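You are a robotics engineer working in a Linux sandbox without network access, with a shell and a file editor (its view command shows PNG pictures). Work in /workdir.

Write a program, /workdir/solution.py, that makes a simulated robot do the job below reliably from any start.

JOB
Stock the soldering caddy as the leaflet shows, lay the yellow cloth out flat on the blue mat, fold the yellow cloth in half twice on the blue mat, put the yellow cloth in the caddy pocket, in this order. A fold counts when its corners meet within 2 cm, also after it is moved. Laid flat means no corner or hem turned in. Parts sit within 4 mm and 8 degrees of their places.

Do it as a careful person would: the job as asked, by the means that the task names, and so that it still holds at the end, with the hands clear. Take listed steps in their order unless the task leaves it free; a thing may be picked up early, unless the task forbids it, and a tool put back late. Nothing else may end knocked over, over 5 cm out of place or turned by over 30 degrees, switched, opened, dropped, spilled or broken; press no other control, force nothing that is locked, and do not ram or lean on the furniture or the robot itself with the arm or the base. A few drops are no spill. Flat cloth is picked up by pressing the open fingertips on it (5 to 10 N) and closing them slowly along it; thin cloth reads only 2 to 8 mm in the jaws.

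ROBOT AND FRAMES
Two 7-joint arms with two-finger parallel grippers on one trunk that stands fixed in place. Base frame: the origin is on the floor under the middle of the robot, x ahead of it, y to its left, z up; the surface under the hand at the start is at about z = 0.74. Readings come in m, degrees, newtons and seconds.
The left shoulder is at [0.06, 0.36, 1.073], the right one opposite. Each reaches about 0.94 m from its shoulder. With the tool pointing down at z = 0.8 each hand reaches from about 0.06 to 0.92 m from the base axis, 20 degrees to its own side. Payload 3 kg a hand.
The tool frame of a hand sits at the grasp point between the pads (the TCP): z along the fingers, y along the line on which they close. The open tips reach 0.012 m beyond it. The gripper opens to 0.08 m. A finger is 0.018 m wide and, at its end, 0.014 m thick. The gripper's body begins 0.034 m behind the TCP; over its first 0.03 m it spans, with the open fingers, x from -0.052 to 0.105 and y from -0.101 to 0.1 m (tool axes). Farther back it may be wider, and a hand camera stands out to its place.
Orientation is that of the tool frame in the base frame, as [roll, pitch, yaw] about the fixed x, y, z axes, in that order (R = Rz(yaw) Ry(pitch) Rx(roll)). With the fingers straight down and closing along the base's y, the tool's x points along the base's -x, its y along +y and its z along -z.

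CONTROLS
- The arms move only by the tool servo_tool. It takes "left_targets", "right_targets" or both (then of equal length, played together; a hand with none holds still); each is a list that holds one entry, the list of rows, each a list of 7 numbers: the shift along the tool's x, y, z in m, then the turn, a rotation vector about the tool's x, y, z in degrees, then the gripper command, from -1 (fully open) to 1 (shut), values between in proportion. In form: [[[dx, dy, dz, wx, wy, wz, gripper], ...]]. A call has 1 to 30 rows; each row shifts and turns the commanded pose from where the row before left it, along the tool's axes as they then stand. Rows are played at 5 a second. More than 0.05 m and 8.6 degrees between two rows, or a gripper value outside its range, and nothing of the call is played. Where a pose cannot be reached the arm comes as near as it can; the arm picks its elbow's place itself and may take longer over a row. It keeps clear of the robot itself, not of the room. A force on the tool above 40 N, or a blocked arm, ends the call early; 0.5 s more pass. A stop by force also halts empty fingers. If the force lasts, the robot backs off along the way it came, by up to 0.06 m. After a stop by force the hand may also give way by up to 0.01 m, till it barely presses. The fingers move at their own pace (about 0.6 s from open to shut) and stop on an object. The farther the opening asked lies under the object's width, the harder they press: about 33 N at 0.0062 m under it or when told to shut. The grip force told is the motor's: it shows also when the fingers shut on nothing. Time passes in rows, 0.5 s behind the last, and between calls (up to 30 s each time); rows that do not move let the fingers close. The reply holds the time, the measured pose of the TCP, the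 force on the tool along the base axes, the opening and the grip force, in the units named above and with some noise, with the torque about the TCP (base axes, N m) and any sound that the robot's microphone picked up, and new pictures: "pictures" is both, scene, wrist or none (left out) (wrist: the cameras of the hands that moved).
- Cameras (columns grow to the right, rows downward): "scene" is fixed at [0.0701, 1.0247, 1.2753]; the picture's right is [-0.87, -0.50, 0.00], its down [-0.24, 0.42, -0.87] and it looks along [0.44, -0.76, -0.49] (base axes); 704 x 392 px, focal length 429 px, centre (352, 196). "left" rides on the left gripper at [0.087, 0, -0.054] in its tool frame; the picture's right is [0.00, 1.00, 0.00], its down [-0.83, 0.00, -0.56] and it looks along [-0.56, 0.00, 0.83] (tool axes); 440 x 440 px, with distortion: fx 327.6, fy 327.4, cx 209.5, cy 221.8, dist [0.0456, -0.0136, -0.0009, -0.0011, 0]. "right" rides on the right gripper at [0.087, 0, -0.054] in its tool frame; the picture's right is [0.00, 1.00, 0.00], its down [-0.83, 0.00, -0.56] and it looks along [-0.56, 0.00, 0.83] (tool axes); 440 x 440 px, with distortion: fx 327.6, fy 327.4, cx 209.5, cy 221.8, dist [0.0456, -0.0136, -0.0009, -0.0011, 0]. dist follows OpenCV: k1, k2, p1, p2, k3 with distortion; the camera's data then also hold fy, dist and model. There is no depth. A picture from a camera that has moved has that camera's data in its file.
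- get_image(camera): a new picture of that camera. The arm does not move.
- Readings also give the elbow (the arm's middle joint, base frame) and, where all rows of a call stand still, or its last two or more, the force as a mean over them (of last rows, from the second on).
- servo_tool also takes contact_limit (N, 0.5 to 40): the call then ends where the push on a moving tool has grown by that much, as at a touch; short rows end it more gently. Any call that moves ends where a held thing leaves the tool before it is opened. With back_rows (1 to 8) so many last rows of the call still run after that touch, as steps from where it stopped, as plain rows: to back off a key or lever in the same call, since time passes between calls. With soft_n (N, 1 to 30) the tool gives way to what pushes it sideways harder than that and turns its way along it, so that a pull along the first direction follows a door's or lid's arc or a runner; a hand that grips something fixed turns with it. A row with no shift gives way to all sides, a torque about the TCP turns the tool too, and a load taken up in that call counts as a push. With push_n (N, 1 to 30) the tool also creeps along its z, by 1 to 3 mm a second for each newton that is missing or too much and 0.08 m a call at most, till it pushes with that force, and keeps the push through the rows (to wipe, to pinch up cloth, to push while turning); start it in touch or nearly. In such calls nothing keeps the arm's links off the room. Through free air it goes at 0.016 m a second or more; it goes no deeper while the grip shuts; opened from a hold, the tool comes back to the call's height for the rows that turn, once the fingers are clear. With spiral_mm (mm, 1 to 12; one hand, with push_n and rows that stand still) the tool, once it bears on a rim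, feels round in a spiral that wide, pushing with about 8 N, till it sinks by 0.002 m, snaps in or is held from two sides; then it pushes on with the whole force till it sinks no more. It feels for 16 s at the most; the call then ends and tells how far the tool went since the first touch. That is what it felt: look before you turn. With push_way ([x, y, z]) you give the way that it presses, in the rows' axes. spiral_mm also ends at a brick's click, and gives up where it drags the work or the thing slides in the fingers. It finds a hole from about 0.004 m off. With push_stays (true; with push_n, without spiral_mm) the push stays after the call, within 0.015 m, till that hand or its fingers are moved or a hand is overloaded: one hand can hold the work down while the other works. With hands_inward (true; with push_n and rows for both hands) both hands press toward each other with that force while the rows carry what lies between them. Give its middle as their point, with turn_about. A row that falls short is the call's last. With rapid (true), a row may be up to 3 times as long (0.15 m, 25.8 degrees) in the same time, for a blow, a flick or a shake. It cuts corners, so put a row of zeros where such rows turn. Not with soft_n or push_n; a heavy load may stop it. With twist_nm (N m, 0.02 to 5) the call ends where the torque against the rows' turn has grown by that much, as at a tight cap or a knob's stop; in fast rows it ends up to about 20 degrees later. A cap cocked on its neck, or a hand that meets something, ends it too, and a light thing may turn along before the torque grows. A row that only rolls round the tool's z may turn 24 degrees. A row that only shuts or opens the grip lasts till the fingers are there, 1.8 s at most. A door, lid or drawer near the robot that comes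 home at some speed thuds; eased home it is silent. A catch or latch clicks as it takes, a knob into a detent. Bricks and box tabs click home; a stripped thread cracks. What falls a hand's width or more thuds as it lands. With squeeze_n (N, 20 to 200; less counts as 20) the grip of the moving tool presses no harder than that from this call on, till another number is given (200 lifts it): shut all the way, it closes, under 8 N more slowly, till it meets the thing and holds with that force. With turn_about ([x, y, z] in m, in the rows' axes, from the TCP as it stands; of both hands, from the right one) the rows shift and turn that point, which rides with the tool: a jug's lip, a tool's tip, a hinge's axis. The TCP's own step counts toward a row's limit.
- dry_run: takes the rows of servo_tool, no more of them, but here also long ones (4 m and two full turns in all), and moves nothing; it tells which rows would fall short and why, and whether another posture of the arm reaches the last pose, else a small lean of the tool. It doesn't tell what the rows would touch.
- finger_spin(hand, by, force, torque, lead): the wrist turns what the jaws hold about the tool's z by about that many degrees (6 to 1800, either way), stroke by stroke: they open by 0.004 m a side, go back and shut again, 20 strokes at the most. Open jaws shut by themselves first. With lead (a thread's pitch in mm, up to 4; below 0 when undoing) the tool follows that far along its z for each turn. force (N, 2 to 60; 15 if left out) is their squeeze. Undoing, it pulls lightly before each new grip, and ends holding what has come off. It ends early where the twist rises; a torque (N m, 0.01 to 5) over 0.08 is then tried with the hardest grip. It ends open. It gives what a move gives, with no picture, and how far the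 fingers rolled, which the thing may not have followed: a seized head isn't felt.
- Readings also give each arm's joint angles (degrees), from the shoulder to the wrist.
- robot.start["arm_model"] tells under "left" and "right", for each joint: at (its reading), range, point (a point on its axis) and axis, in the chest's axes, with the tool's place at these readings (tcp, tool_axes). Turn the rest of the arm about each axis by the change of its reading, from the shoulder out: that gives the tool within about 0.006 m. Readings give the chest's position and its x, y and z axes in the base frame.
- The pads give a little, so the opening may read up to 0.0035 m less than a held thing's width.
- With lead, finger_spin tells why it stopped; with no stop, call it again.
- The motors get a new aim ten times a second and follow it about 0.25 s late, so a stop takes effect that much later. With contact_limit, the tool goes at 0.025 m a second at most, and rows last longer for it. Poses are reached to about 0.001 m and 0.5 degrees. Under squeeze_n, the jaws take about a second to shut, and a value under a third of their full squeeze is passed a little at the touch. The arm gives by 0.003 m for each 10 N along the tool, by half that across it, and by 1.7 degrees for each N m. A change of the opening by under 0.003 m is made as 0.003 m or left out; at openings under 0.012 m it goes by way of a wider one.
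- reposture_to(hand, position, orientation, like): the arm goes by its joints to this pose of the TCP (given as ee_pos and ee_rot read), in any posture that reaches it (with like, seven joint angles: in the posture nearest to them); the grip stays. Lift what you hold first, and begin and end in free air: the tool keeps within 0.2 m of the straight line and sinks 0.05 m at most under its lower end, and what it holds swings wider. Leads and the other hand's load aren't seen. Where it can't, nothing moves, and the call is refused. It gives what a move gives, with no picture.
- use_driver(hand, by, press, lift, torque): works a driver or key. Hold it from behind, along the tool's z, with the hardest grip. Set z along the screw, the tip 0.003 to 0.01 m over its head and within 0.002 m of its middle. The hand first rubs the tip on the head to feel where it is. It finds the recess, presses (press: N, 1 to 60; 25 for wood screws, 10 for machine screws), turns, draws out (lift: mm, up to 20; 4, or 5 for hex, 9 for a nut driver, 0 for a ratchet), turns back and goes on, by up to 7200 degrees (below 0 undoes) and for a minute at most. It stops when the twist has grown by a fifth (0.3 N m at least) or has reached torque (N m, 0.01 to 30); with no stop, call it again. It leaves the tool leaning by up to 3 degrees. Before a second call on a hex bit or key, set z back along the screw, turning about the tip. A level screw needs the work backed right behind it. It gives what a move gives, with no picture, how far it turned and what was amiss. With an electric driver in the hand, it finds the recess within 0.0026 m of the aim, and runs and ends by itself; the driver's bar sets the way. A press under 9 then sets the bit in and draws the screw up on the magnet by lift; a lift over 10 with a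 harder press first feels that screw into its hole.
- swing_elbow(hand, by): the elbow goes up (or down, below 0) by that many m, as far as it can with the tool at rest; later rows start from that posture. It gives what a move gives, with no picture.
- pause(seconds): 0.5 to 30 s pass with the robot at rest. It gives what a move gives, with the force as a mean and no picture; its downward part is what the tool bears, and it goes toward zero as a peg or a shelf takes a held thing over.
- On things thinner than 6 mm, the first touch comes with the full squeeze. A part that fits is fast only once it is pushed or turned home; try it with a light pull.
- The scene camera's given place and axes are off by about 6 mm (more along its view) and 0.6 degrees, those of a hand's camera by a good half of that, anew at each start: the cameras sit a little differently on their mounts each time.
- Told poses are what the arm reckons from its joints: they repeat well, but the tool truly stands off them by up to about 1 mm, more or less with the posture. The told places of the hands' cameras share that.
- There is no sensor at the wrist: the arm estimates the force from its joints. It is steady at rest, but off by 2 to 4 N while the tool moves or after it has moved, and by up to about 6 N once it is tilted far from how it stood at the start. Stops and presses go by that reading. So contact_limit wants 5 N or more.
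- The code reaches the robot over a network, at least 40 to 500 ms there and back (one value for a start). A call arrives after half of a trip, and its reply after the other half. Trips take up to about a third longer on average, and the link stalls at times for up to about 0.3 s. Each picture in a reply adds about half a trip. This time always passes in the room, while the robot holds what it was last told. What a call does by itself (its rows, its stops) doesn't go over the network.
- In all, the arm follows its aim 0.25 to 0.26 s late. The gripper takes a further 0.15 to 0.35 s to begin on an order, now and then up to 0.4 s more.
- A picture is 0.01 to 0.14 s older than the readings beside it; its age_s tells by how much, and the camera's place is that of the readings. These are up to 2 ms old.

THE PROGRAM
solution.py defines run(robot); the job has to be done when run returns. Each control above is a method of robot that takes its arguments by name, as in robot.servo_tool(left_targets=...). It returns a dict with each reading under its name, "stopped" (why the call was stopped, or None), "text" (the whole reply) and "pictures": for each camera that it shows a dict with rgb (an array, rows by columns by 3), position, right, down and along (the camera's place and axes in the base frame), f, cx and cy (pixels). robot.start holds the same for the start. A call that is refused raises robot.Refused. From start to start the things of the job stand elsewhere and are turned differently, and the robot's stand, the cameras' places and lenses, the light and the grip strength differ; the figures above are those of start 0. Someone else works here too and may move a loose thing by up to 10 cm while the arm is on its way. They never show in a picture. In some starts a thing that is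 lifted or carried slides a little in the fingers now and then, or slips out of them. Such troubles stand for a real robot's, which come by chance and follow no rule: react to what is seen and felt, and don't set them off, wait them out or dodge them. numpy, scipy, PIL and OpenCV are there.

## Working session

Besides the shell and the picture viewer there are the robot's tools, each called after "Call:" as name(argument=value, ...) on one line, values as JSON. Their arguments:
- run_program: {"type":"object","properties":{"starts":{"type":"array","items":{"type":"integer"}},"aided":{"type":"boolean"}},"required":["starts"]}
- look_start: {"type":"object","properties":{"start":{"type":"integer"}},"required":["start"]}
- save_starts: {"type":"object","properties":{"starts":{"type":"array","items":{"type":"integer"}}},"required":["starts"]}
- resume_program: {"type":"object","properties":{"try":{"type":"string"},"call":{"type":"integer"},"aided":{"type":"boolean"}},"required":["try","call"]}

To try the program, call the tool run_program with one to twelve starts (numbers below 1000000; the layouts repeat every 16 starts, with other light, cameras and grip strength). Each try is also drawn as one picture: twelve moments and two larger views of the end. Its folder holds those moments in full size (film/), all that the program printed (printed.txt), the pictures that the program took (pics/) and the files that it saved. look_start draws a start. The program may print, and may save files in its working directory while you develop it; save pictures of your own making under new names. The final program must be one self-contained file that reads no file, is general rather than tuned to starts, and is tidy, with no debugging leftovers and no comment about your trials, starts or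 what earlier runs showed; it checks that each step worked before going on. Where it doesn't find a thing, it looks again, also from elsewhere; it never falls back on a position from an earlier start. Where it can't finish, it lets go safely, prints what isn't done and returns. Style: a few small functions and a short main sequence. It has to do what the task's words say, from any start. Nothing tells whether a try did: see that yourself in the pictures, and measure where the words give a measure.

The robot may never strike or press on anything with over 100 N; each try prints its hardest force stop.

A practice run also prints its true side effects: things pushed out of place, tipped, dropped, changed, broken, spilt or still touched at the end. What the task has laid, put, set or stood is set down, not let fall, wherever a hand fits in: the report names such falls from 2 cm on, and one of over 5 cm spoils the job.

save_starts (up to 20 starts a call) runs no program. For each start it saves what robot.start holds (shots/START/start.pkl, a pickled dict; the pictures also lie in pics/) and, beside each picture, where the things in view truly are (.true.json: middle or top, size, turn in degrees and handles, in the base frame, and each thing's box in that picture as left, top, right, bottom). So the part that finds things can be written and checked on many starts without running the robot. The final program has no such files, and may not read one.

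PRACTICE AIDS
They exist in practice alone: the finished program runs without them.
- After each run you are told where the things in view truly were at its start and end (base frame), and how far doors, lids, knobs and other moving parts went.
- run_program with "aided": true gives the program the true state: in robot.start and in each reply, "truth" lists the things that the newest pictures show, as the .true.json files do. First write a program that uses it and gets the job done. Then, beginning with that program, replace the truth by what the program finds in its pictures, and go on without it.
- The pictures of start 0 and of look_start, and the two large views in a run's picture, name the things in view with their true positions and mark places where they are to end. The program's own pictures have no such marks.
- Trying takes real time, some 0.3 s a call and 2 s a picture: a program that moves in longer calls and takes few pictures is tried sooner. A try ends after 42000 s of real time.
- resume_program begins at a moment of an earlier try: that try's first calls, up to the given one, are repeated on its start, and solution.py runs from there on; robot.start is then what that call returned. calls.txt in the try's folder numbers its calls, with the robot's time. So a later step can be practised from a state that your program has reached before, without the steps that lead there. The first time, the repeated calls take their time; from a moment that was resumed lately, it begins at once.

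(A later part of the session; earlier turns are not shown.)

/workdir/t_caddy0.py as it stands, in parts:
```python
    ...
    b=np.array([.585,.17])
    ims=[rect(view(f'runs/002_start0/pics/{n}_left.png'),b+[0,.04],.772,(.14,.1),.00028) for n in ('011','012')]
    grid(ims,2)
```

```bash
cd /workdir; cat mp.py; cat fake.py | head -80
```

```text
#!/usr/bin/env python3
# mp.py cols scale crop(y0:y1 or -) RUN:name,name ...   names like 125r, or -3l (3rd picture of that camera from the end)
import sys,glob,cv2,numpy as np,os
cols=int(sys.argv[1]); sc=float(sys.argv[2]); y0,y1=(0,440) if sys.argv[3]=='-' else map(int,sys.argv[3].split(':')); ims=[]
for a in sys.argv[4:]:
    r,names=a.split(':'); run=sorted(glob.glob('runs/'+r.replace('_','_start')+'*'))[0]
    for n in names.split(','):
        cam={'l':'left','r':'right'}[n[-1]]; k=int(n[:-1]); f=sorted(glob.glob(f'{run}/pics/*_{cam}.png'))[k] if k<0 else f'{run}/pics/{k:03d}_{cam}.png'
        im=cv2.imread(f)[::-1,::-1][y0:y1]; im=cv2.resize(im,None,fx=sc,fy=sc,interpolation=cv2.INTER_AREA if sc<1 else cv2.INTER_CUBIC)
        cv2.putText(im,run[-3:]+':'+os.path.basename(f)[:5],(3,im.shape[0]-5),0,.45,(0,0,255),1); ims.append(im)
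while len(ims)%cols: ims.append(ims[0]*0)
cv2.imwrite('v/m.png',np.vstack([np.hstack(ims[i:i+cols]) for i in range(0,len(ims),cols)]))
# smoke test: a robot that only integrates rows and hands out saved pictures
from off import *
import pickle
from scipy.spatial.transform import Rotation as Ro
class Fake:
    class Refused(Exception): pass
    def __init__(s,start,files):
        s.start=pickle.load(open(f'/workdir/shots/{start%16}/start.pkl','rb')); s.start['truth']=list(start_truth(start).values()); s.n=dict(s.start); s.files=list(files); s.calls=0
    def servo_tool(s,**k):
        s.calls+=1; n=dict(s.n)
        for h in('left','right'):
            if h+'_targets' in k:
                rows=k[h+'_targets'][0]; assert 1<=len(rows)<=30,len(rows)
                p=np.array(n[h+'_ee_pos']); R=Ro.from_euler('xyz',n[h+'_ee_rot'],degrees=True)
                for r in rows:
                    assert np.linalg.norm(r[:3])<=.05 and np.linalg.norm(r[3:6])<=8.6,r
                    p=p+R.apply(r[:3]); R=R*Ro.from_rotvec(r[3:6],degrees=True); assert p[2]>.750,p
                n[h+'_ee_pos']=p.round(4).tolist(); n[h+'_ee_rot']=R.as_euler('xyz',degrees=True).round(2).tolist(); n[h+'_grip_width']=max(.004,(1-r[6])*.04)
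        if 'left_targets' in k and 'right_targets' in k: assert len(k['left_targets'][0])==len(k['right_targets'][0])
        n['text']=''; n['t']=round(n['t']+len(rows)/5+.7,1); s.n=n; return n
    def reposture_to(s,**k): return s.n
    def pause(s,**k): return s.n
    def dry_run(s,**k): return {'text':'every row is in reach'}
    def get_image(s,camera):
        if s.n[camera+'_ee_pos'][2]>1.1 and len(s.files)>1 or not hasattr(s,'f'): s.f=s.files.pop(0)
        return {'pictures':{camera:shot(s.f)}}
if __name__=='__main__':
    r=Fake(49,[f'runs/010_start49/pics/{k:03d}_right.png' for k in (80,89,97,97,97)])
    S.corner_below=lambda rig,hand,way,outward: rig.pose(hand)[0][:2]+way*.07+outward*.018
    S.note_truth(r.start); S.run(r); print(r.calls,r.n['t']); print(open('/tmp/off/log.txt').read()[-1500:])
```

```bash
cd /workdir; cut -c1-220 runs/057_start907/calls.txt | sed -n '1,5p;150,260p'; wc -l runs/057_start907/calls.txt; cat runs/057_start907/pics/006_left.json; cat off.py; nproc
```

```text
1 1.3 s servo_tool
2 4.1 s servo_tool
3 5.7 s reposture_to
4 6.9 s servo_tool
5 7.0 s get_image
150 249.9 s servo_tool
151 251.5 s servo_tool
152 252.3 s servo_tool
153 254.5 s servo_tool
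154 254.6 s get_image
155 258.1 s servo_tool
156 260.0 s reposture_to
157 260.1 s get_image
158 263.1 s servo_tool
159 263.2 s get_image
160 268.2 s servo_tool
161 271.7 s servo_tool
162 271.8 s get_image
163 274.7 s servo_tool
164 274.8 s get_image
165 277.6 s servo_tool
166 277.7 s get_image
167 283.3 s servo_tool
168 283.4 s get_image
169 286.0 s dry_run
170 288.6 s servo_tool
171 288.7 s get_image
172 290.2 s servo_tool
173 291.6 s servo_tool
174 293.6 s servo_tool
175 295.0 s servo_tool
176 297.5 s servo_tool
177 298.9 s servo_tool
178 299.0 s get_image
179 300.1 s servo_tool
180 302.0 s servo_tool
181 303.6 s servo_tool
182 305.6 s servo_tool
183 308.4 s servo_tool
184 308.5 s get_image
185 310.9 s servo_tool
186 314.5 s servo_tool
187 314.6 s get_image
188 318.9 s servo_tool
189 319.0 s get_image
190 323.4 s servo_tool
191 323.4 s get_image
192 332.6 s servo_tool
193 332.7 s get_image
194 336.1 s servo_tool
195 336.2 s get_image
196 339.7 s dry_run
197 342.9 s servo_tool
198 343.0 s get_image
199 344.5 s servo_tool
200 346.1 s servo_tool
201 348.6 s servo_tool
202 350.1 s servo_tool
203 351.9 s servo_tool
204 353.5 s servo_tool
205 353.6 s get_image
206 354.8 s servo_tool
207 356.7 s servo_tool
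208 358.1 s servo_tool
209 360.1 s servo_tool
210 364.3 s servo_tool
211 365.2 s reposture_to
212 365.3 s get_image
213 369.6 s servo_tool
214 369.8 s get_image
215 370.9 s dry_run
216 373.8 s servo_tool
217 373.9 s get_image
218 375.5 s servo_tool
219 377.3 s servo_tool
220 378.9 s servo_tool
221 380.2 s servo_tool
222 384.5 s servo_tool
223 385.9 s servo_tool
224 386.0 s get_image
225 387.1 s servo_tool
226 389.1 s servo_tool
227 390.6 s servo_tool
228 392.6 s servo_tool
229 395.4 s servo_tool
230 396.4 s reposture_to
231 396.5 s get_image
232 399.4 s dry_run
233 402.5 s servo_tool
234 404.9 s reposture_to
235 405.0 s get_image
236 406.6 s servo_tool
237 408.2 s servo_tool
238 410.2 s servo_tool
239 411.5 s servo_tool
240 413.1 s servo_tool
241 414.5 s servo_tool
242 414.6 s get_image
243 415.7 s servo_tool
244 417.7 s servo_tool
245 419.1 s servo_tool
246 421.1 s servo_tool
247 424.2 s servo_tool
248 424.3 s get_image
249 427.3 s servo_tool
250 430.1 s servo_tool
251 430.2 s get_image
252 433.1 s servo_tool
253 433.2 s get_image
254 436.6 s servo_tool
255 436.7 s get_image
256 441.1 s servo_tool
257 443.2 s servo_tool
258 443.3 s get_image
259 446.2 s servo_tool
260 446.3 s get_image
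1954 runs/057_start907/calls.txt
{"position": [0.4008, 0.2501, 1.1694], "right": [0.0004, 1.0, -0.0004], "down": [0.9592, -0.0002, 0.2827], "along": [0.2827, -0.0005, -0.9592], "f": 327.6, "cx": 209.5, "cy": 221.8, "fy": 327.4, "dist": [0.0456, -0.0136, -0.0009, -0.0011, 0], "model": "radial", "age_s": 0.043}# offline helpers: load solution.py as a module, load saved pictures as shots
import json,glob,os,cv2,numpy as np,importlib.util,sys
os.makedirs('/tmp/off',exist_ok=True); _c=os.getcwd(); os.chdir('/tmp/off')
spec=importlib.util.spec_from_file_location('S','/workdir/solution.py'); S=importlib.util.module_from_spec(spec); spec.loader.exec_module(S); os.chdir(_c)
def shot(f):
    j=json.load(open(f[:-3]+'json')); d={k:(np.array(v) if isinstance(v,list) else v) for k,v in j.items()}
    d['rgb']=np.ascontiguousarray(cv2.imread(f)[:,:,::-1]); return d
def view(f): return S.View(shot(f),np.zeros(6))
def start_truth(s):
    T={}
    for f in glob.glob(f'/workdir/shots/{s%16}/pics/*.true.json'):
        d=json.load(open(f)); d=d if isinstance(d,list) else d.get('things',d)
        for t in d: T[t['name']]=t
    return T
def pics(run,cam='right'): return sorted(glob.glob(run+f'/pics/*{cam}.png'),key=lambda f:int(os.path.basename(f).split('_')[0]))
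def grid(ims,cols,out='/workdir/v/m.png'):
    ims=list(ims)
    while len(ims)%cols: ims.append(ims[0]*0)
    cv2.imwrite(out,np.vstack([np.hstack(ims[i:i+cols]) for i in range(0,len(ims),cols)]))
def wview(f,opening=.08,mount=np.zeros(6)):
    s=shot(f); C=np.c_[s['right'],s['down'],s['along']]; T=np.array([[0,1,0],[-.829,0,-.559],[-.559,0,.829]]).T
    R=S.Rotation.from_matrix(C@T.T).as_matrix(); p=s['position']-R@S.LENS
    v=S.View(s,mount,p+S.fingers(opening)@R.T); v.tool=(p,R); return v
def draw(v,solids,im=None,k=2,col=(0,255,255)):
    if im is None: im=cv2.resize(v.shot['rgb'][:,:,::-1],None,fx=k,fy=k,interpolation=cv2.INTER_CUBIC)
    for c in solids: cv2.polylines(im,[cv2.convexHull(np.int32(((v.pixels(c)+.5)*k-.5)*16))],True,col,1,cv2.LINE_AA,shift=4)
    return im
2
```

```bash
cd /workdir; cat src/a_core.py
```

```text
import contextlib
import functools
import itertools

import cv2
import numpy as np
from scipy import ndimage
from scipy.optimize import least_squares
from scipy.spatial import ConvexHull
from scipy.spatial.transform import Rotation

HANDS = ("left", "right")
SHOULDER = {"left": np.array([0.06, 0.36, 1.073]), "right": np.array([0.06, -0.36, 1.073])}
LENS = np.array([0.087, 0.0, -0.054])
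UP = np.array([0.0, 0.0, 1.0])
DOWN = np.diag([-1.0, 1.0, -1.0])
MAT = 0.74


class Unfinished(Exception):
    """The job can't be taken any further."""


class Snagged(Exception):
    """The arms did not get through with the cloth."""


# ---------------------------------------------------------------- geometry

def unit(v):
    return np.asarray(v, float) / max(np.linalg.norm(v), 1e-12)


def norm(v):
    return np.linalg.norm(v, axis=-1)


def turn(axis, degrees):
    return Rotation.from_rotvec(unit(axis) * degrees, degrees=True).as_matrix()


def swing(a, b):
    """The least turn that takes one unit vector to another."""
    return turn(np.cross(a, b), np.degrees(np.arctan2(norm(np.cross(a, b)), a @ b)))


def heading(v):
    return np.degrees(np.arctan2(v[1], v[0]))


def toward(degrees):
    return np.array([np.cos(np.radians(degrees)), np.sin(np.radians(degrees))])


def across(v):
    """The level vector a quarter turn to the left of v."""
    return np.array([-v[1], v[0]])


def nearest(angle, to, period=360):
    return to + (angle - to + period / 2) % period - period / 2


def above(xy, height):
    return np.array([xy[0], xy[1], MAT + height])


def compose(a, b):
    """A pose given in the axes of another; a pose is a place and axes."""
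    return a[0] + a[1] @ b[0], a[1] @ b[1]


def inverse(pose):
    return -pose[0] @ pose[1], pose[1].T


def shifted(pose, x):
    return pose[0] + x[:3], Rotation.from_rotvec(x[3:]).as_matrix() @ pose[1]


def placed(points, pose):
    return pose[0] + points @ pose[1].T


def raised(pose, by):
    return pose[0] + UP * by, pose[1]


def angle_between(R, S):
    return np.degrees(Rotation.from_matrix(S.T @ R).magnitude())


def tool(yaw=0.0, pitch=0.0):
    """Fingers down and turned by yaw; a pitch above 0 swings the tips to the camera's side."""
    return turn(UP, yaw) @ turn([0, 1, 0], pitch) @ DOWN


def leaned(R, way, degrees):
    """R with the fingertips swung toward a level direction."""
    return turn([way[1], -way[0], 0], degrees) @ R


def easy_yaw(hand, p):
    """The yaw at which the last wrist joint is in the middle of its range."""
    return heading(p[:2] - SHOULDER[hand][:2]) + (-45 if hand == "left" else 45)


def reach_left(hand, p, R=DOWN):
    """How far inside the arm's reach a pose lies (below 0: outside)."""
    wrist = p - 0.21 * R[:, 2] - SHOULDER[hand]
    return min(0.718 - np.hypot(norm(wrist[:2]) - 0.088, wrist[2]), norm(wrist[:2]) - 0.315)


def in_reach(hand, p, R):
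    """The pose, leaned as little as the arm needs to get there."""
    out = unit(p[:2] - SHOULDER[hand][:2])
    tries = (leaned(R, out, lean) for lean in sorted(range(-40, 42, 2), key=abs))
    return p, next((S for S in tries if reach_left(hand, p, S) > 0.004), R)


def tip_depth(R, opening):
    """How far the fingertips reach below the TCP."""
    return abs(R[2]) @ [0.009, opening / 2 + 0.014, 0.012]


def box(low, high):
    return np.array(list(itertools.product(*zip(low, high))), float)


def circle(radius, z):
    return np.c_[toward(np.arange(0, 360, 10)).T * radius, np.full(36, z)]


def fingers(opening):
    """The corners of both fingers in the tool's axes."""
    side = [(0, 0.012), (0.014, 0.012), (0.027, -0.016), (0.027, -0.034), (0, -0.034)]
    return np.array([[(x, s * (opening / 2 + y), z) for y, z in side for x in (-0.01, 0.01)] for s in (1, -1)])


PALM = [box((-0.023, -0.102, -0.045), (0.023, 0.102, -0.034)), box((-0.03, -0.102, -0.11), (0.03, 0.102, -0.045)),
        box((-0.052, -0.017, -0.088), (0, 0.017, -0.046)), box((0, -0.016, -0.085), (0.116, 0.016, -0.048)),
        np.r_[circle(0.05, -0.27)[::3], circle(0.05, -0.1)[::3]]]


def forearm(hand, p, R):
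    """Where the elbow and the wrist are when the elbow is up."""
    shoulder, z = SHOULDER[hand], R[:, 2]
    top = p - 0.21 * z
    wrist = top - 0.088 * unit(top - shoulder - (top - shoulder) @ z * z)
    way, far = unit(wrist - shoulder), norm(wrist - shoulder)
    part = (far ** 2 + 0.327 ** 2 - 0.393 ** 2) / (2 * far)
    return shoulder + part * way + np.sqrt(max(0.327 ** 2 - part ** 2, 0)) * unit(UP - way[2] * way), wrist


def wrist_bend(hand, p, R):
    """The angle between forearm and tool; the wrist flails where it is small."""
    elbow, wrist = forearm(hand, p, R)
    return np.degrees(np.arccos(unit(wrist - elbow) @ R[:, 2]))


def arm_balls(hand, p, R):
    """Balls (middles, radii) that cover the forearm and the hand."""
    body = np.array([[0, 0, -0.21], [0, 0, -0.15], [0, 0.07, -0.07], [0, -0.07, -0.07], [-0.02, 0, -0.07], [0.095, 0, -0.067]])
    return np.r_[np.linspace(*forearm(hand, p, R), 7), placed(body, (p, R))], np.array([0.06] * 8 + [0.05, 0.032, 0.032, 0.032, 0.022])


def arms_apart(left, right):
    """The clearance between the arms at two poses."""
    (a, r), (b, s) = arm_balls("left", *left), arm_balls("right", *right)
    return (norm(a[:, None] - b) - r[:, None] - s).min()


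# ---------------------------------------------------------------- moving

def split(hand, p, R):
    """A pose as place, lean and yaw, in which straight paths stay clear of the wrist's limits."""
    axis = np.cross(-UP, R[:, 2])
    lean = unit(axis) * np.degrees(np.arctan2(norm(axis), -R[2, 2]))
    flat = Rotation.from_rotvec(-lean, degrees=True).as_matrix() @ R @ DOWN
    return np.r_[p, lean[:2], nearest(heading(flat[:, 0]), easy_yaw(hand, p))]


def join(a):
    return a[:3], Rotation.from_rotvec([a[3], a[4], 0], degrees=True).as_matrix() @ tool(a[5])


class Rig:
    """The robot, moved by poses in the base frame."""

    def __init__(self, robot):
        self.robot, self.now = robot, robot.start
        self.opening = {hand: min(self.width(hand), 0.08) for hand in HANDS}
        self.mount = {hand: np.zeros(6) for hand in HANDS}
        self.keep_off = lambda p, R: p

    def pose(self, hand):
        angles = self.now[hand + "_ee_rot"]
        return np.array(self.now[hand + "_ee_pos"]), Rotation.from_euler("xyz", angles, degrees=True).as_matrix()

    def width(self, hand):
        return self.now[hand + "_grip_width"]

    def view(self, hand):
        reply = self.robot.get_image(camera=hand)
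        note_truth(reply)  #DEV
        p, R = self.pose(hand)
        return View(reply["pictures"][hand], self.mount[hand], p + fingers(self.width(hand)) @ R.T)

    def rows(self, hand, track):
        (p, R), rows = self.pose(hand), []
        for q, S, opening in track:
            spin = Rotation.from_matrix(R.T @ S).as_rotvec(degrees=True)
            rows.append([float(v) for v in (*R.T @ (q - p), *spin, np.clip(1 - opening / 0.04, -1, 1))])
            p, R = q, S
        return [rows]

    def rows_done(self, tracks):
        """How far a call for both hands got; it ends at a row that falls short."""
        off = sum(np.array([norm(p - self.pose(h)[0]) + angle_between(R, self.pose(h)[1]) / 1000 for p, R, _ in track[:30]])
                  for h, track in tracks.items())
        if off[-1] > 0.012: log("  ENDED", self.now["t"], len(off) - np.argmin(off[::-1]), len(off), off.min())  #DEV
        return len(off) - (np.argmin(off[::-1]) if off[-1] > 0.012 else 0)

    def play(self, tracks, **options):
        """Plays one (place, axes, opening) per row and hand; tells why it was stopped, if it was."""
        shortfalls = 0
        while any(tracks.values()):
            tracks = self.steps(tracks, 0.249, 8)
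            self.now = self.robot.servo_tool(**{h + "_targets": self.rows(h, track[:30]) for h, track in tracks.items()}, **options)
            done = self.rows_done(tracks) if len(tracks) > 1 and not self.now["stopped"] and "push_n" not in options else 30
            shortfalls += 1 if done < min(len(next(iter(tracks.values()))), 30) else 0.3
            self.opening.update({h: track[:done][-1][2] for h, track in tracks.items()})
            tracks = {h: track[done:] for h, track in tracks.items()}
            note_truth(self.now)  #DEV
            if self.now["stopped"]: log("  STOP", self.now["t"], self.now["stopped"][:90])  #DEV
            if self.now["stopped"] or shortfalls > 3.5:
                return self.now["stopped"] or "the arms fell short"

    def steps(self, ways, speed, degrees=7):
        """Rows through each hand's goals (place, axes or None[, opening]), the hands keeping step."""
        at = {h: np.r_[split(h, *self.pose(h)), self.opening[h]] for h in ways}
        tracks = {h: [] for h in ways}
        for goals in zip(*ways.values()):
            to = {h: np.r_[np.r_[g[0], at[h][3:6]] if g[1] is None else split(h, *g[:2]), g[2] if g[2:] else at[h][6]]
                  for h, g in zip(ways, goals)}
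            steps = max(max(norm((to[h] - at[h])[:3]) * 5 / speed, norm((to[h] - at[h])[3:6]) / degrees - 0.01, 1) for h in ways)
            for s, h in itertools.product(np.linspace(0, 1, int(np.ceil(steps)) + 1)[1:], ways):
                a = at[h] + s * (to[h] - at[h])
                tracks[h].append((*join(a), a[6]))
            at = to
        return tracks

    def tracks(self, ways, speed):
        """The steps through the goals, bent round what is in the way."""
        return self.steps({h: [(self.keep_off(p, R), R, opening) for p, R, opening in track]
                           for h, track in self.steps(ways, speed).items()}, 0.245)

    def move(self, ways, speed=0.2, **options):
        return self.play(self.tracks(ways, speed), **options)

    def is_at(self, hand, p, R, gap=0.003, degrees=1.5):
        q, S = self.pose(hand)
        return norm(q - p) < gap and angle_between(R, S) < degrees

    def go(self, ways, speed=0.24):
        """Moves through free air and makes up for what fell short; tells whether the hands got there."""
        ends = {h: [track[-1]] for h, track in self.tracks(ways, speed).items()}
        for attempt in range(3):
            if self.move(ends if attempt else ways, speed):
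                return False
            if all(self.is_at(h, *ends[h][0][:2]) for h in ends):
                return True
            log("  SHORT", self.now["t"], {h: np.round(split(h, *self.pose(h)) - split(h, *ends[h][0][:2]), 3).tolist() for h in ends})  #DEV
        return False

    def can_reach(self, ways):
        """Whether the arms get through the goals, each other and their own limits counted."""
        tracks = {h: track[(len(track) - 1) % 4::4] for h, track in self.tracks(ways, 0.24).items()}
        try:
            text = self.robot.dry_run(**{h + "_targets": self.rows(h, track[-30:]) for h, track in tracks.items()})["text"]
        except self.robot.Refused:
            return False
        if "every row is in reach" not in text: log("  dry", text[:400].replace("\n", " "))  #DEV
        return "every row is in reach" in text

    def unwind(self, hand, goal=None):
        """Brings an elbow that has swung aside back up, or a stuck arm to its goal; the hand must be in free air."""
        angles, (p, R) = self.now[hand + "_joint angles"], goal or self.pose(hand)
        if abs(angles[2]) < 25 and (abs(angles[4]) < 25 or R[2, 2] > -0.95) and self.is_at(hand, p, R, 0.02, 8):
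            return
        side, out = 1 if hand == "right" else -1, heading(p[:2] - SHOULDER[hand][:2])
        like = [side * out, 0, 0, 120, 0, 60, side * (out - split(hand, p, R)[5])]
        with contextlib.suppress(self.robot.Refused):
            self.now = self.robot.reposture_to(hand=hand, position=p.tolist(), like=[float(a) for a in like],
                                               orientation=Rotation.from_matrix(R).as_euler("xyz", degrees=True).tolist())
            log("  unwind", hand, angles, self.now[hand + "_joint angles"])  #DEV

    def travel(self, hand, p, R):
        """Takes the empty hand to a pose high over the bench, keeping it off its shoulder."""
        here, out = self.pose(hand)[0], self.pose(hand)[0] - SHOULDER[hand]
        clear = here + np.r_[unit(out[:2]) * max(0.42 - norm(out[:2]), 0), max(MAT + 0.16 - here[2], 0)]
        self.go({hand: [(clear, None)] * bool(norm(clear - here) > 0.01) + [(p, R, 0.08)]})
        self.unwind(hand, (p, R))

    def lift(self, hands, height):
        """Takes the hands straight up to at least this height over the mat."""
        self.move({h: [(np.maximum(self.pose(h)[0], [-9, -9, MAT + height]), None)] for h in hands})
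```

```bash
cd /workdir; ls runs/057_start907/pics/*left.png | sed 's/.*\///; s/_left.png//' | tr '\n' ' ' | cut -c1-900; echo; sed -n '260,420p' runs/057_start907/calls.txt | awk '{printf "%s:%s:%s ", $1,$2,substr($4,1,5)}'; cat src/b_view.py src/c_parts.py
```

```text
000 006 008 011 013 017 020 024 041 050 059 067 076 085 093 1000 1002 1004 1007 1014 101 1020 1023 1031 1037 1040 1047 1053 1056 1058 1060 1062 1065 1073 1079 1082 1089 108 1095 1098 1105 1111 1114 1116 1118 1120 1124 1126 1129 112 1131 1134 1136 1139 1141 1144 1146 1149 1151 1154 1156 1159 1161 1164 1166 1169 1171 1174 1176 1179 1181 1184 1186 1189 1191 1194 1196 1199 119 1201 1204 1206 1209 1211 1214 1216 1219 1221 1224 1227 122 1230 1232 1235 1237 1240 1242 1245 1247 124 1250 1252 1255 1257 1260 1262 1265 1267 1270 1272 1275 1277 127 1280 1282 1285 1287 1290 1292 1295 1297 1300 1302 1305 1307 130 1310 1312 1315 1317 1320 1322 1325 1327 132 1330 1332 1336 1338 1341 1343 1346 1348 1351 1353 1356 1358 135 1361 1363 1366 1368 1371 1373 1376 1378 1381 1383 1386 1388 1391 1393 1396 1398 1401 1403 1406 1408 1411 1413 1416 1418 1421 1423 1426 1428 1431 1433 1436 1438 143 1441 1443 1446 1448 1

260:446.3:get_i 261:449.1:servo 262:449.2:get_i 263:454.9:servo 264:455.0:get_i 265:455.9:dry_r 266:458.6:servo 267:458.7:get_i 268:462.3:servo 269:462.4:get_i 270:465.9:servo 271:466.0:get_i 272:467.3:dry_r 273:470.7:servo 274:470.8:get_i 275:472.4:servo 276:474.0:servo 277:476.6:servo 278:477.9:servo 279:481.9:servo 280:483.4:servo 281:483.5:get_i 282:484.6:servo 283:486.4:servo 284:488.2:servo 285:490.2:servo 286:494.8:servo 287:494.9:get_i 288:497.8:dry_r 289:500.3:servo 290:501.9:repos 291:502.0:get_i 292:503.6:servo 293:505.2:servo 294:507.1:servo 295:508.4:servo 296:510.0:servo 297:511.6:servo 298:511.7:get_i 299:512.8:servo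 300:514.8:servo 301:516.4:servo 302:518.4:servo 303:521.5:servo 304:521.6:get_i 305:524.3:dry_r 306:527.5:servo 307:527.5:get_i 308:529.9:servo 309:531.3:servo 310:534.2:servo 311:535.5:servo 312:537.3:servo 313:538.7:servo 314:538.8:get_i 315:539.9:servo 316:541.6:servo 317:543.6:servo 318:545.6:servo 319:549.0:servo 320:549.1:get_i 321:552.4:servo 322:554.1:servo 323:554.2:get_i 324:557.7:servo 325:557.8:get_i 326:560.8:servo 327:560.9:get_i 328:566.4:servo 329:569.8:servo 330:569.9:get_i 331:572.7:servo 332:572.8:get_i 333:575.8:servo 334:575.8:get_i 335:581.7:servo 336:581.8:get_i 337:584.6:dry_r 338:587.0:servo 339:587.0:get_i 340:588.6:servo 341:590.2:servo 342:592.2:servo 343:593.5:servo 344:595.4:servo 345:596.8:servo 346:596.9:get_i 347:598.0:servo 348:599.9:servo 349:601.3:servo 350:603.3:servo 351:605.9:servo 352:605.9:get_i 353:609.2:dry_r 354:611.6:servo 355:611.7:get_i 356:613.3:servo 357:614.9:servo 358:616.9:servo 359:618.1:servo 360:619.7:servo 361:619.8:get_i 362:620.7:servo 363:623.5:servo 364:623.6:get_i 365:627.8:servo 366:627.9:get_i 367:632.2:servo 368:633.3:repos 369:633.4:get_i 370:641.0:servo 371:641.1:get_i 372:644.2:dry_r 373:647.5:servo 374:647.6:get_i 375:649.9:servo 376:651.3:servo 377:654.2:servo 378:655.5:servo 379:657.1:servo 380:658.5:servo 381:658.6:get_i 382:659.7:servo 383:661.6:servo 384:663.0:servo 385:665.0:servo 386:667.6:servo 387:667.7:get_i 388:670.6:servo 389:673.4:servo 390:673.5:get_i 391:676.3:servo 392:676.4:get_i 393:679.9:servo 394:679.9:get_i 395:683.7:servo 396:686.0:servo 397:686.1:get_i 398:689.1:servo 399:689.2:get_i 400:692.0:servo 401:692.1:get_i 402:696.5:servo 403:696.6:get_i 404:697.4:dry_r 405:699.0:servo 406:699.1:get_i 407:700.8:servo 408:700.9:get_i 409:701.7:dry_r 410:703.3:servo 411:703.4:get_i 412:705.1:servo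 413:705.2:get_i 414:706.0:dry_r 415:707.6:servo 416:707.7:get_i 417:709.4:servo 418:709.5:get_i 419:710.3:dry_r 420:711.9:servo # ---------------------------------------------------------------- seeing

class View:
    """A hand camera's picture; mount corrects the camera's told place (shift and turn, in its own axes)."""

    def __init__(self, shot, mount, fingers=()):
        self.shot, self.fingers = shot, fingers
        self.rgb = cv2.GaussianBlur(shot["rgb"].astype(np.float32), (0, 0), 0.6)
        self.K = np.array([[shot["f"], 0, shot["cx"]], [0, shot.get("fy", shot["f"]), shot["cy"]], [0, 0, 1]])
        self.dist = np.array(shot.get("dist", np.zeros(5)), float)
        self.aim(mount)

    def aim(self, mount):
        told = np.c_[self.shot["right"], self.shot["down"], self.shot["along"]]
        self.R = (Rotation.from_matrix(told) * Rotation.from_rotvec(mount[3:])).as_matrix()
        self.at = self.shot["position"] + told @ mount[:3]

    def pixels(self, points):
        c = (points - self.at) @ self.R
        x, y = (np.clip(c[..., i] / np.maximum(c[..., 2], 1e-6), -1.5, 1.5) for i in (0, 1))
        k1, k2, p1, p2, _ = self.dist
        r2 = x * x + y * y
        gain = 1 + r2 * (k1 + k2 * r2)
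        u = x * gain + 2 * p1 * x * y + p2 * (r2 + 2 * x * x)
        v = y * gain + p1 * (r2 + 2 * y * y) + 2 * p2 * x * y
        return np.stack([u * self.K[0, 0] + self.K[0, 2], v * self.K[1, 1] + self.K[1, 2]], -1)

    def on_level(self, pixels, z):
        flat = cv2.undistortPoints(np.array(pixels, float).reshape(-1, 1, 2), self.K, self.dist)[:, 0]
        rays = np.c_[flat, np.ones(len(flat))] @ self.R.T
        return self.at + rays * ((z - self.at[2]) / rays[:, 2:])

    def scale(self, point):
        """Pixels a metre at a point."""
        return self.K[0, 0] / max((point - self.at) @ self.R[:, 2], 0.05)

    def covered_by(self, solids, wider=0):
        """The pixels behind convex solids, each given by its corners."""
        mask = np.zeros(self.rgb.shape[:2], np.uint8)
        for corners in solids:
            cv2.fillConvexPoly(mask, cv2.convexHull(np.int32(self.pixels(corners) * 16)), 1, shift=4)
        return cv2.dilate(mask, np.ones((2 * wider + 1,) * 2)) > 0


def camera_at(place, yaw=0.0, pitch=34.0):
    """The tool pose that puts the hand's camera at a place; at the usual pitch it looks straight down."""
    R = tool(yaw, pitch)
    return place - R @ LENS, R


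def sample(image, pixels, outside=0.0):
    """An image's values at an array of pixels."""
    image, places = np.float32(image), np.float32(pixels).reshape(-1, pixels.shape[-2], 2)
    values = cv2.remap(image, places, None, cv2.INTER_LINEAR, borderValue=(outside,) * 3)
    return values.reshape(pixels.shape[:-1] + image.shape[2:])


def blurred(mask, sigma):
    return cv2.GaussianBlur(np.float32(mask), (0, 0), sigma)


def yellow(view):
    r, g, b = view.rgb.transpose(2, 0, 1)
    return (np.minimum(r, g) - b > 0.35 * r + 4) & (g > 0.62 * r) & (r > 0.9 * g)


def blue(view):
    r, g, b = view.rgb.transpose(2, 0, 1)
    return (b > 1.15 * r + 3) & (g > r)


def outline(view, solids):
    """Points round the silhouette of convex solids, with their outward normals in the picture."""
    points, normals = [], []
    for corners in solids:
        pixels = view.pixels(corners)
        hull = cv2.convexHull(np.float32(pixels), returnPoints=False)[:, 0]
        hull = np.r_[hull, hull[0]]
        sides = np.diff(pixels[hull], axis=0)
        along = np.r_[0, np.cumsum(norm(sides))]
        steps = np.linspace(0, along[-1], int(min(along[-1] / 3, 90)) + 3)[1:-1]
        points.append(np.stack([np.interp(steps, along, c) for c in corners[hull].T], 1))
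        sides = sides[np.searchsorted(along, steps) - 1]
        normals.append(sides[:, ::-1] * [1, -1] / norm(sides)[:, None])
    points, normals = np.vstack(points), np.vstack(normals)
    outer = sample(view.covered_by(solids), view.pixels(points) + 2 * normals) < 0.5
    return points[outer], normals[outer]


def edges(view, inside, solids, reach):
    """Where the picture has the solids' outline: its points, their true pixels, the normals and weights."""
    points, normals = outline(view, solids)
    if len(points):
        seen = ~np.isnan(sample(inside, view.pixels(points), np.nan))
        points, normals = points[seen], normals[seen]
    if not len(points):
        return points, normals, normals, np.zeros(0)
    steps, start = np.arange(-reach - 2, reach + 2.1, 0.5), view.pixels(points)
    lines = start[:, None] + normals[:, None] * steps[:, None]
    rgb, inside, steps = sample(view.rgb, lines), sample(inside, lines, np.nan), steps[4:-4]
    gate = np.nan_to_num(np.clip(inside[:, :-8] - inside[:, 8:], 0, 1))
    sharp = norm(rgb[:, 5:-3] - rgb[:, 3:-5]) * gate
    best = steps[np.argmax(sharp * np.exp(-(steps / reach) ** 2 / 2), 1)]
    peak = (sharp * (abs(steps - best[:, None]) < 1.6)) ** 3 + 1e-9
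    shifts = peak @ steps / peak.sum(1)
    return points, start + normals * shifts[:, None], normals, np.clip(peak.max(1) ** (1 / 3) / 15 - 0.15, 0, 1)


def misfit(view, points, pixels, normals, weights):
    return ((view.pixels(points) - pixels) * normals).sum(1) * weights


def best_fit(misfits, x, reach):
    """The numbers (in units of how far they may be off) that leave the least misfit, stray edges aside."""
    soft = max(reach / 5, 0.4)
    return least_squares(lambda x: np.r_[np.arcsinh(np.concatenate(misfits(x)) / soft) * soft, x], x, max_nfev=8, diff_step=None).x
# ---------------------------------------------------------------- the parts and the caddy

BOARD, HOLE_FLOOR, CADDY_TOP = 0.75, 0.754, 0.772


class Part:
    """A part with its hole and colours. Its own axes have z toward its top and a box's wide side along x.

    A round part is given by (height, radius) pairs from its foot up, a box by its size, a lid by its height, all in mm.
    """

    def __init__(self, name, hole, colours, profile=None, size=None, lid=0):
        self.name, self.hole, self.colours, self.is_box = name, np.array(hole) / 1000, colours, profile is None
        self.size = np.array(size or [2 * profile[0][1]] * 2 + [profile[-1][0]]) / 1000
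        self.pose, self.seated, self.views, self.missed_at = None, False, [], np.zeros(3)
        self.support = self.sure = 0
        self.lid, half = lid / 1000, self.size / 2
        if self.is_box:
            self.solids, self.shoulder = [box(-half, half)], half[2]
        else:
            rims = [circle(r / 1000, z / 1000 - half[2]) for z, r in profile]
            self.solids, self.shoulder = [np.r_[a, b] for a, b in zip(rims, rims[1:]) if b[0, 2] > a[0, 2]], rims[1][0, 2]

    def at(self, pose=None):
        p, R = pose or self.pose
        return [p + corners @ R.T for corners in self.solids]

    def depth(self, R):
        """How far the part reaches below its middle."""
        return -(np.vstack(self.solids) @ R[2]).min()

    def tilt(self):
        return np.degrees(np.arccos(np.clip(self.pose[1][2, 2], -1, 1)))


def leaflet_parts():
    """The parts in the order of the leaflet's steps; colours are multiples of the board's grey."""
    return [
        Part("swab box", (78, -31), [(1.64, 1.09, 1.2), (0.61, 0.31, 0.4)], size=(42, 24, 76)),
        Part("cleaner bottle", (78, 31), [(2.44, 2.26, 2.1), (1.39, 1.31, 1.0)], [(0, 20), (74.5, 20), (79, 11), (92, 11)]),
        Part("flux bottle", (26, -31), [(1.25, 0.66, 0.07), (1.27, 0.86, 0.46)], [(0, 14), (54, 14), (58, 8), (66, 8), (66, 4), (81, 1)]),
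        Part("solder tube", (26, 31), [(0.1, 0.42, 0.95), (0.41, 0.65, 1.22)], [(0, 10), (78, 10)], lid=8),
        Part("braid box", (-22, -31), [(0.25, 0.18, 0.23), (0.05, 0.02, 0.03)], size=(48, 18, 52)),
        Part("mask bottle", (-22, 31), [(0.49, 0.17, 0.74), (0.88, 0.58, 1.09)], [(0, 12), (48, 12), (52, 7), (60, 7), (60, 3.5), (72, 1)]),
        Part("tinner pot", (-74, 31), [(1.1, 0.2, 0.1), (1.73, 0.71, 0.66)], [(0, 22.5), (35, 22.5)], lid=8),
        Part("paste jar", (-74, -31), [(0.15, 0.84, 0.34), (0.58, 0.9, 0.6)], [(0, 17), (44, 17)], lid=10),
    ]


BACKGROUNDS = [(0.63, 0.79, 0.8), (0.52, 0.66, 0.64), (0.5, 0.83, 0.94), (0.23, 0.49, 0.62), (0.08, 0.19, 0.26), (0.65, 0.71, 0.42), (1.7, 1.36, 0.2)]


def hole_rim(part, wider):
    """The outline of a part's hole, or of the ring round it, in the caddy's axes."""
    x, y = part.size[1::-1] / 2 + 0.001 + wider
    return np.r_[part.hole, 0] + (box((-x, -y, 0), (x, y, 0))[::2] if part.is_box else circle(x, 0))


def dark_rims(parts):
    """The outlines of the dark patches on the caddy's top; the first two rings are too pale to count."""
    return [hole_rim(part, 0.003 * (i > 1)) for i, part in enumerate(parts)]


def find_caddy(view, parts):
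    """The caddy's pose, roughly, from the pattern of its holes; None if it isn't in the picture."""
    step, best = 0.003, (0.45, None)
    centre = view.on_level([view.K[:2, 2]], CADDY_TOP)[0]
    grid = centre + np.mgrid[-0.3:0.3:step, -0.3:0.3:step, 0:1][..., 0].transpose(1, 2, 0)
    top = sample(view.rgb.min(2), view.pixels(grid))
    for yaw in range(-180, 180, 5):
        R, pattern = turn(UP, yaw), np.full((85, 85), 0.5, np.float32)
        for rim, shade in zip([box((-0.106, -0.065, 0), (0.106, 0.065, 0))] + dark_rims(parts), [1.0] + [0.0] * 8):
            cv2.fillConvexPoly(pattern, cv2.convexHull(np.int32(((rim @ R.T)[:, 1::-1] / step + 42) * 16)), shade, shift=4)
        _, score, _, (column, row) = cv2.minMaxLoc(cv2.matchTemplate(top, pattern, cv2.TM_CCOEFF_NORMED))
        if score > best[0]:
            best = score, (grid[row + 42, column + 42], R)
    log("  caddy", best[0])  #DEV
    return best[1]


def fit_caddy(views, parts, caddy, mount, freedom, reaches):
    """The caddy's pose and the camera's mount that bring the rings of the empty holes into line with the pictures."""
    rims = [rim for rim, part in zip(dark_rims(parts), parts) if not part.seated]
    solids = [solid for part in parts if part.pose for solid in part.at()]
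    darks = [np.where(v.covered_by([*v.fingers, *solids], 4), np.nan, -v.rgb.min(2) / 100) for v in views]
    x = np.zeros(12)

    def misfits(x):
        p, R = shifted(caddy, (x * freedom)[:6])
        for view in views:
            view.aim(mount + (x * freedom)[6:])
        return [misfit(v, p + (points - now[0]) @ now[1] @ R.T, *rest) * v.scale(p) / 2000 for v, (points, *rest) in zip(views, marks)]

    for reach in reaches:
        now = shifted(caddy, (x * freedom)[:6])
        marks = [edges(v, dark, [now[0] + rim @ now[1].T for rim in rims], reach) for v, dark in zip(views, darks)]
        x = best_fit(misfits, x, reach)
        misfits(x)
    fit_caddy.last = marks, misfits(x)  #DEV
    return shifted(caddy, (x * freedom)[:6]), mount + (x * freedom)[6:]
```

```bash
cd /workdir; ls runs/057_start907/pics/*left.png | sed 's/.*\///; s/_left.png//' | sort -n | awk '$1>200 && $1<520' | tr '\n' ' '; echo; sed -n '420,1250p' runs/057_start907/calls.txt | awk '{printf "%s", substr($4,1,1)}' | fold -w 200; echo;  ./mp.py 4 1 - 057_907:391l,393l,395l,398l,400l,402l,404l,407l,409l,412l,414l,417l
```

```text
204 211 218 221 223 226 228 230 234 241 249 251 254 262 269 274 281 287 291 293 295 298 300 302 305 308 310 312 315 323 329 333 341 347 350 358 364 367 369 371 375 377 379 381 384 392 398 401 407 410 412 416 418 421 428 435 438 440 442 445 447 449 451 454 456 460 462 465 467 470 472 475 477 480 482 485 487 490 492 495 497 500 502 506 508 511 513 516 518 
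sgsgdsgsgdsgsgdsgsgdsgsgdsgsgdsgsgdsgsgdsgsgdsgsgdsrgssgsgsgssgsgsgsgdssgssssssgsssssgdsgsssssgssgsgsgsgdsgssssssgsssssgssrgsgsgssrgsgsgsgdsgssssssssgsgsgssgsgsgsgdsrgssssssgsssssgdsgssssssgsssssgdsgs
sssssgsssssgssgsgsgsgdsgssssssgsssssgdsgssssssgsssssgdsgssssssgsssssgsgsrgsgdsgsgdsgsgdsgsgssgsgsgssrgsgsgsgdsrgssssssgsssssgdsgssssssgsssssgdsgssssssgsssssgssgsgsgsgdsgssssssgsssssgdsgssssssgsssssgds
gssssssgssssssgssgsgsgssgsgsgsgdsgsgdsgsgdsgsgdsgsgdsgsgdsgsgdsgsgdsgsgdsgsgdsgsgdsgsgdsgsgdsgsgdsgsgdsrgssgsgsrgssgsgsgsgdsgssssssgsssssgdsgssssssgsssssgdsgssssssgsssssgssgsgsgsgdsgssssssgsssssgdsgss
ssssgsssssgdsgssssssgsssssgssgsgsgsgdsgsgdsgsgdsgsgdsgsgdsgsgdsgsgdsgsgdsgsgdsgsgdsgsgdsgsgdsgsgdsgsgdsgsgdsgsgdsgsgdsgsgdsgsgdsgsgdsgsgdsgsgdsgsgdsgsgdsgsgdsgsgdsgsgdsgsgdsgsgdsgsgdsgsgdsgsgdsgsgdsgs
gdsgsgdsgsgdsgsgdsgsgdsgsgdsgsg[ WARN:0@0.013] global loadsave.cpp:275 findDecoder imread_('runs/057_start907/pics/391_left.png'): can't open/read file: check file path/integrity
Traceback (most recent call last):
  File "/workdir/./mp.py", line 9, in <module>
    im=cv2.imread(f)[::-1,::-1][y0:y1]; im=cv2.resize(im,None,fx=sc,fy=sc,interpolation=cv2.INTER_AREA if sc<1 else cv2.INTER_CUBIC)
       ~~~~~~~~~~~~~^^^^^^^^^^^
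TypeError: 'NoneType' object is not subscriptable
```

```bash
cd /workdir; ./mp.py 4 1 - 057_907:428l,435l,438l,440l,442l,445l,447l,449l,451l,454l,456l,460l
```

```text
(no output)
```

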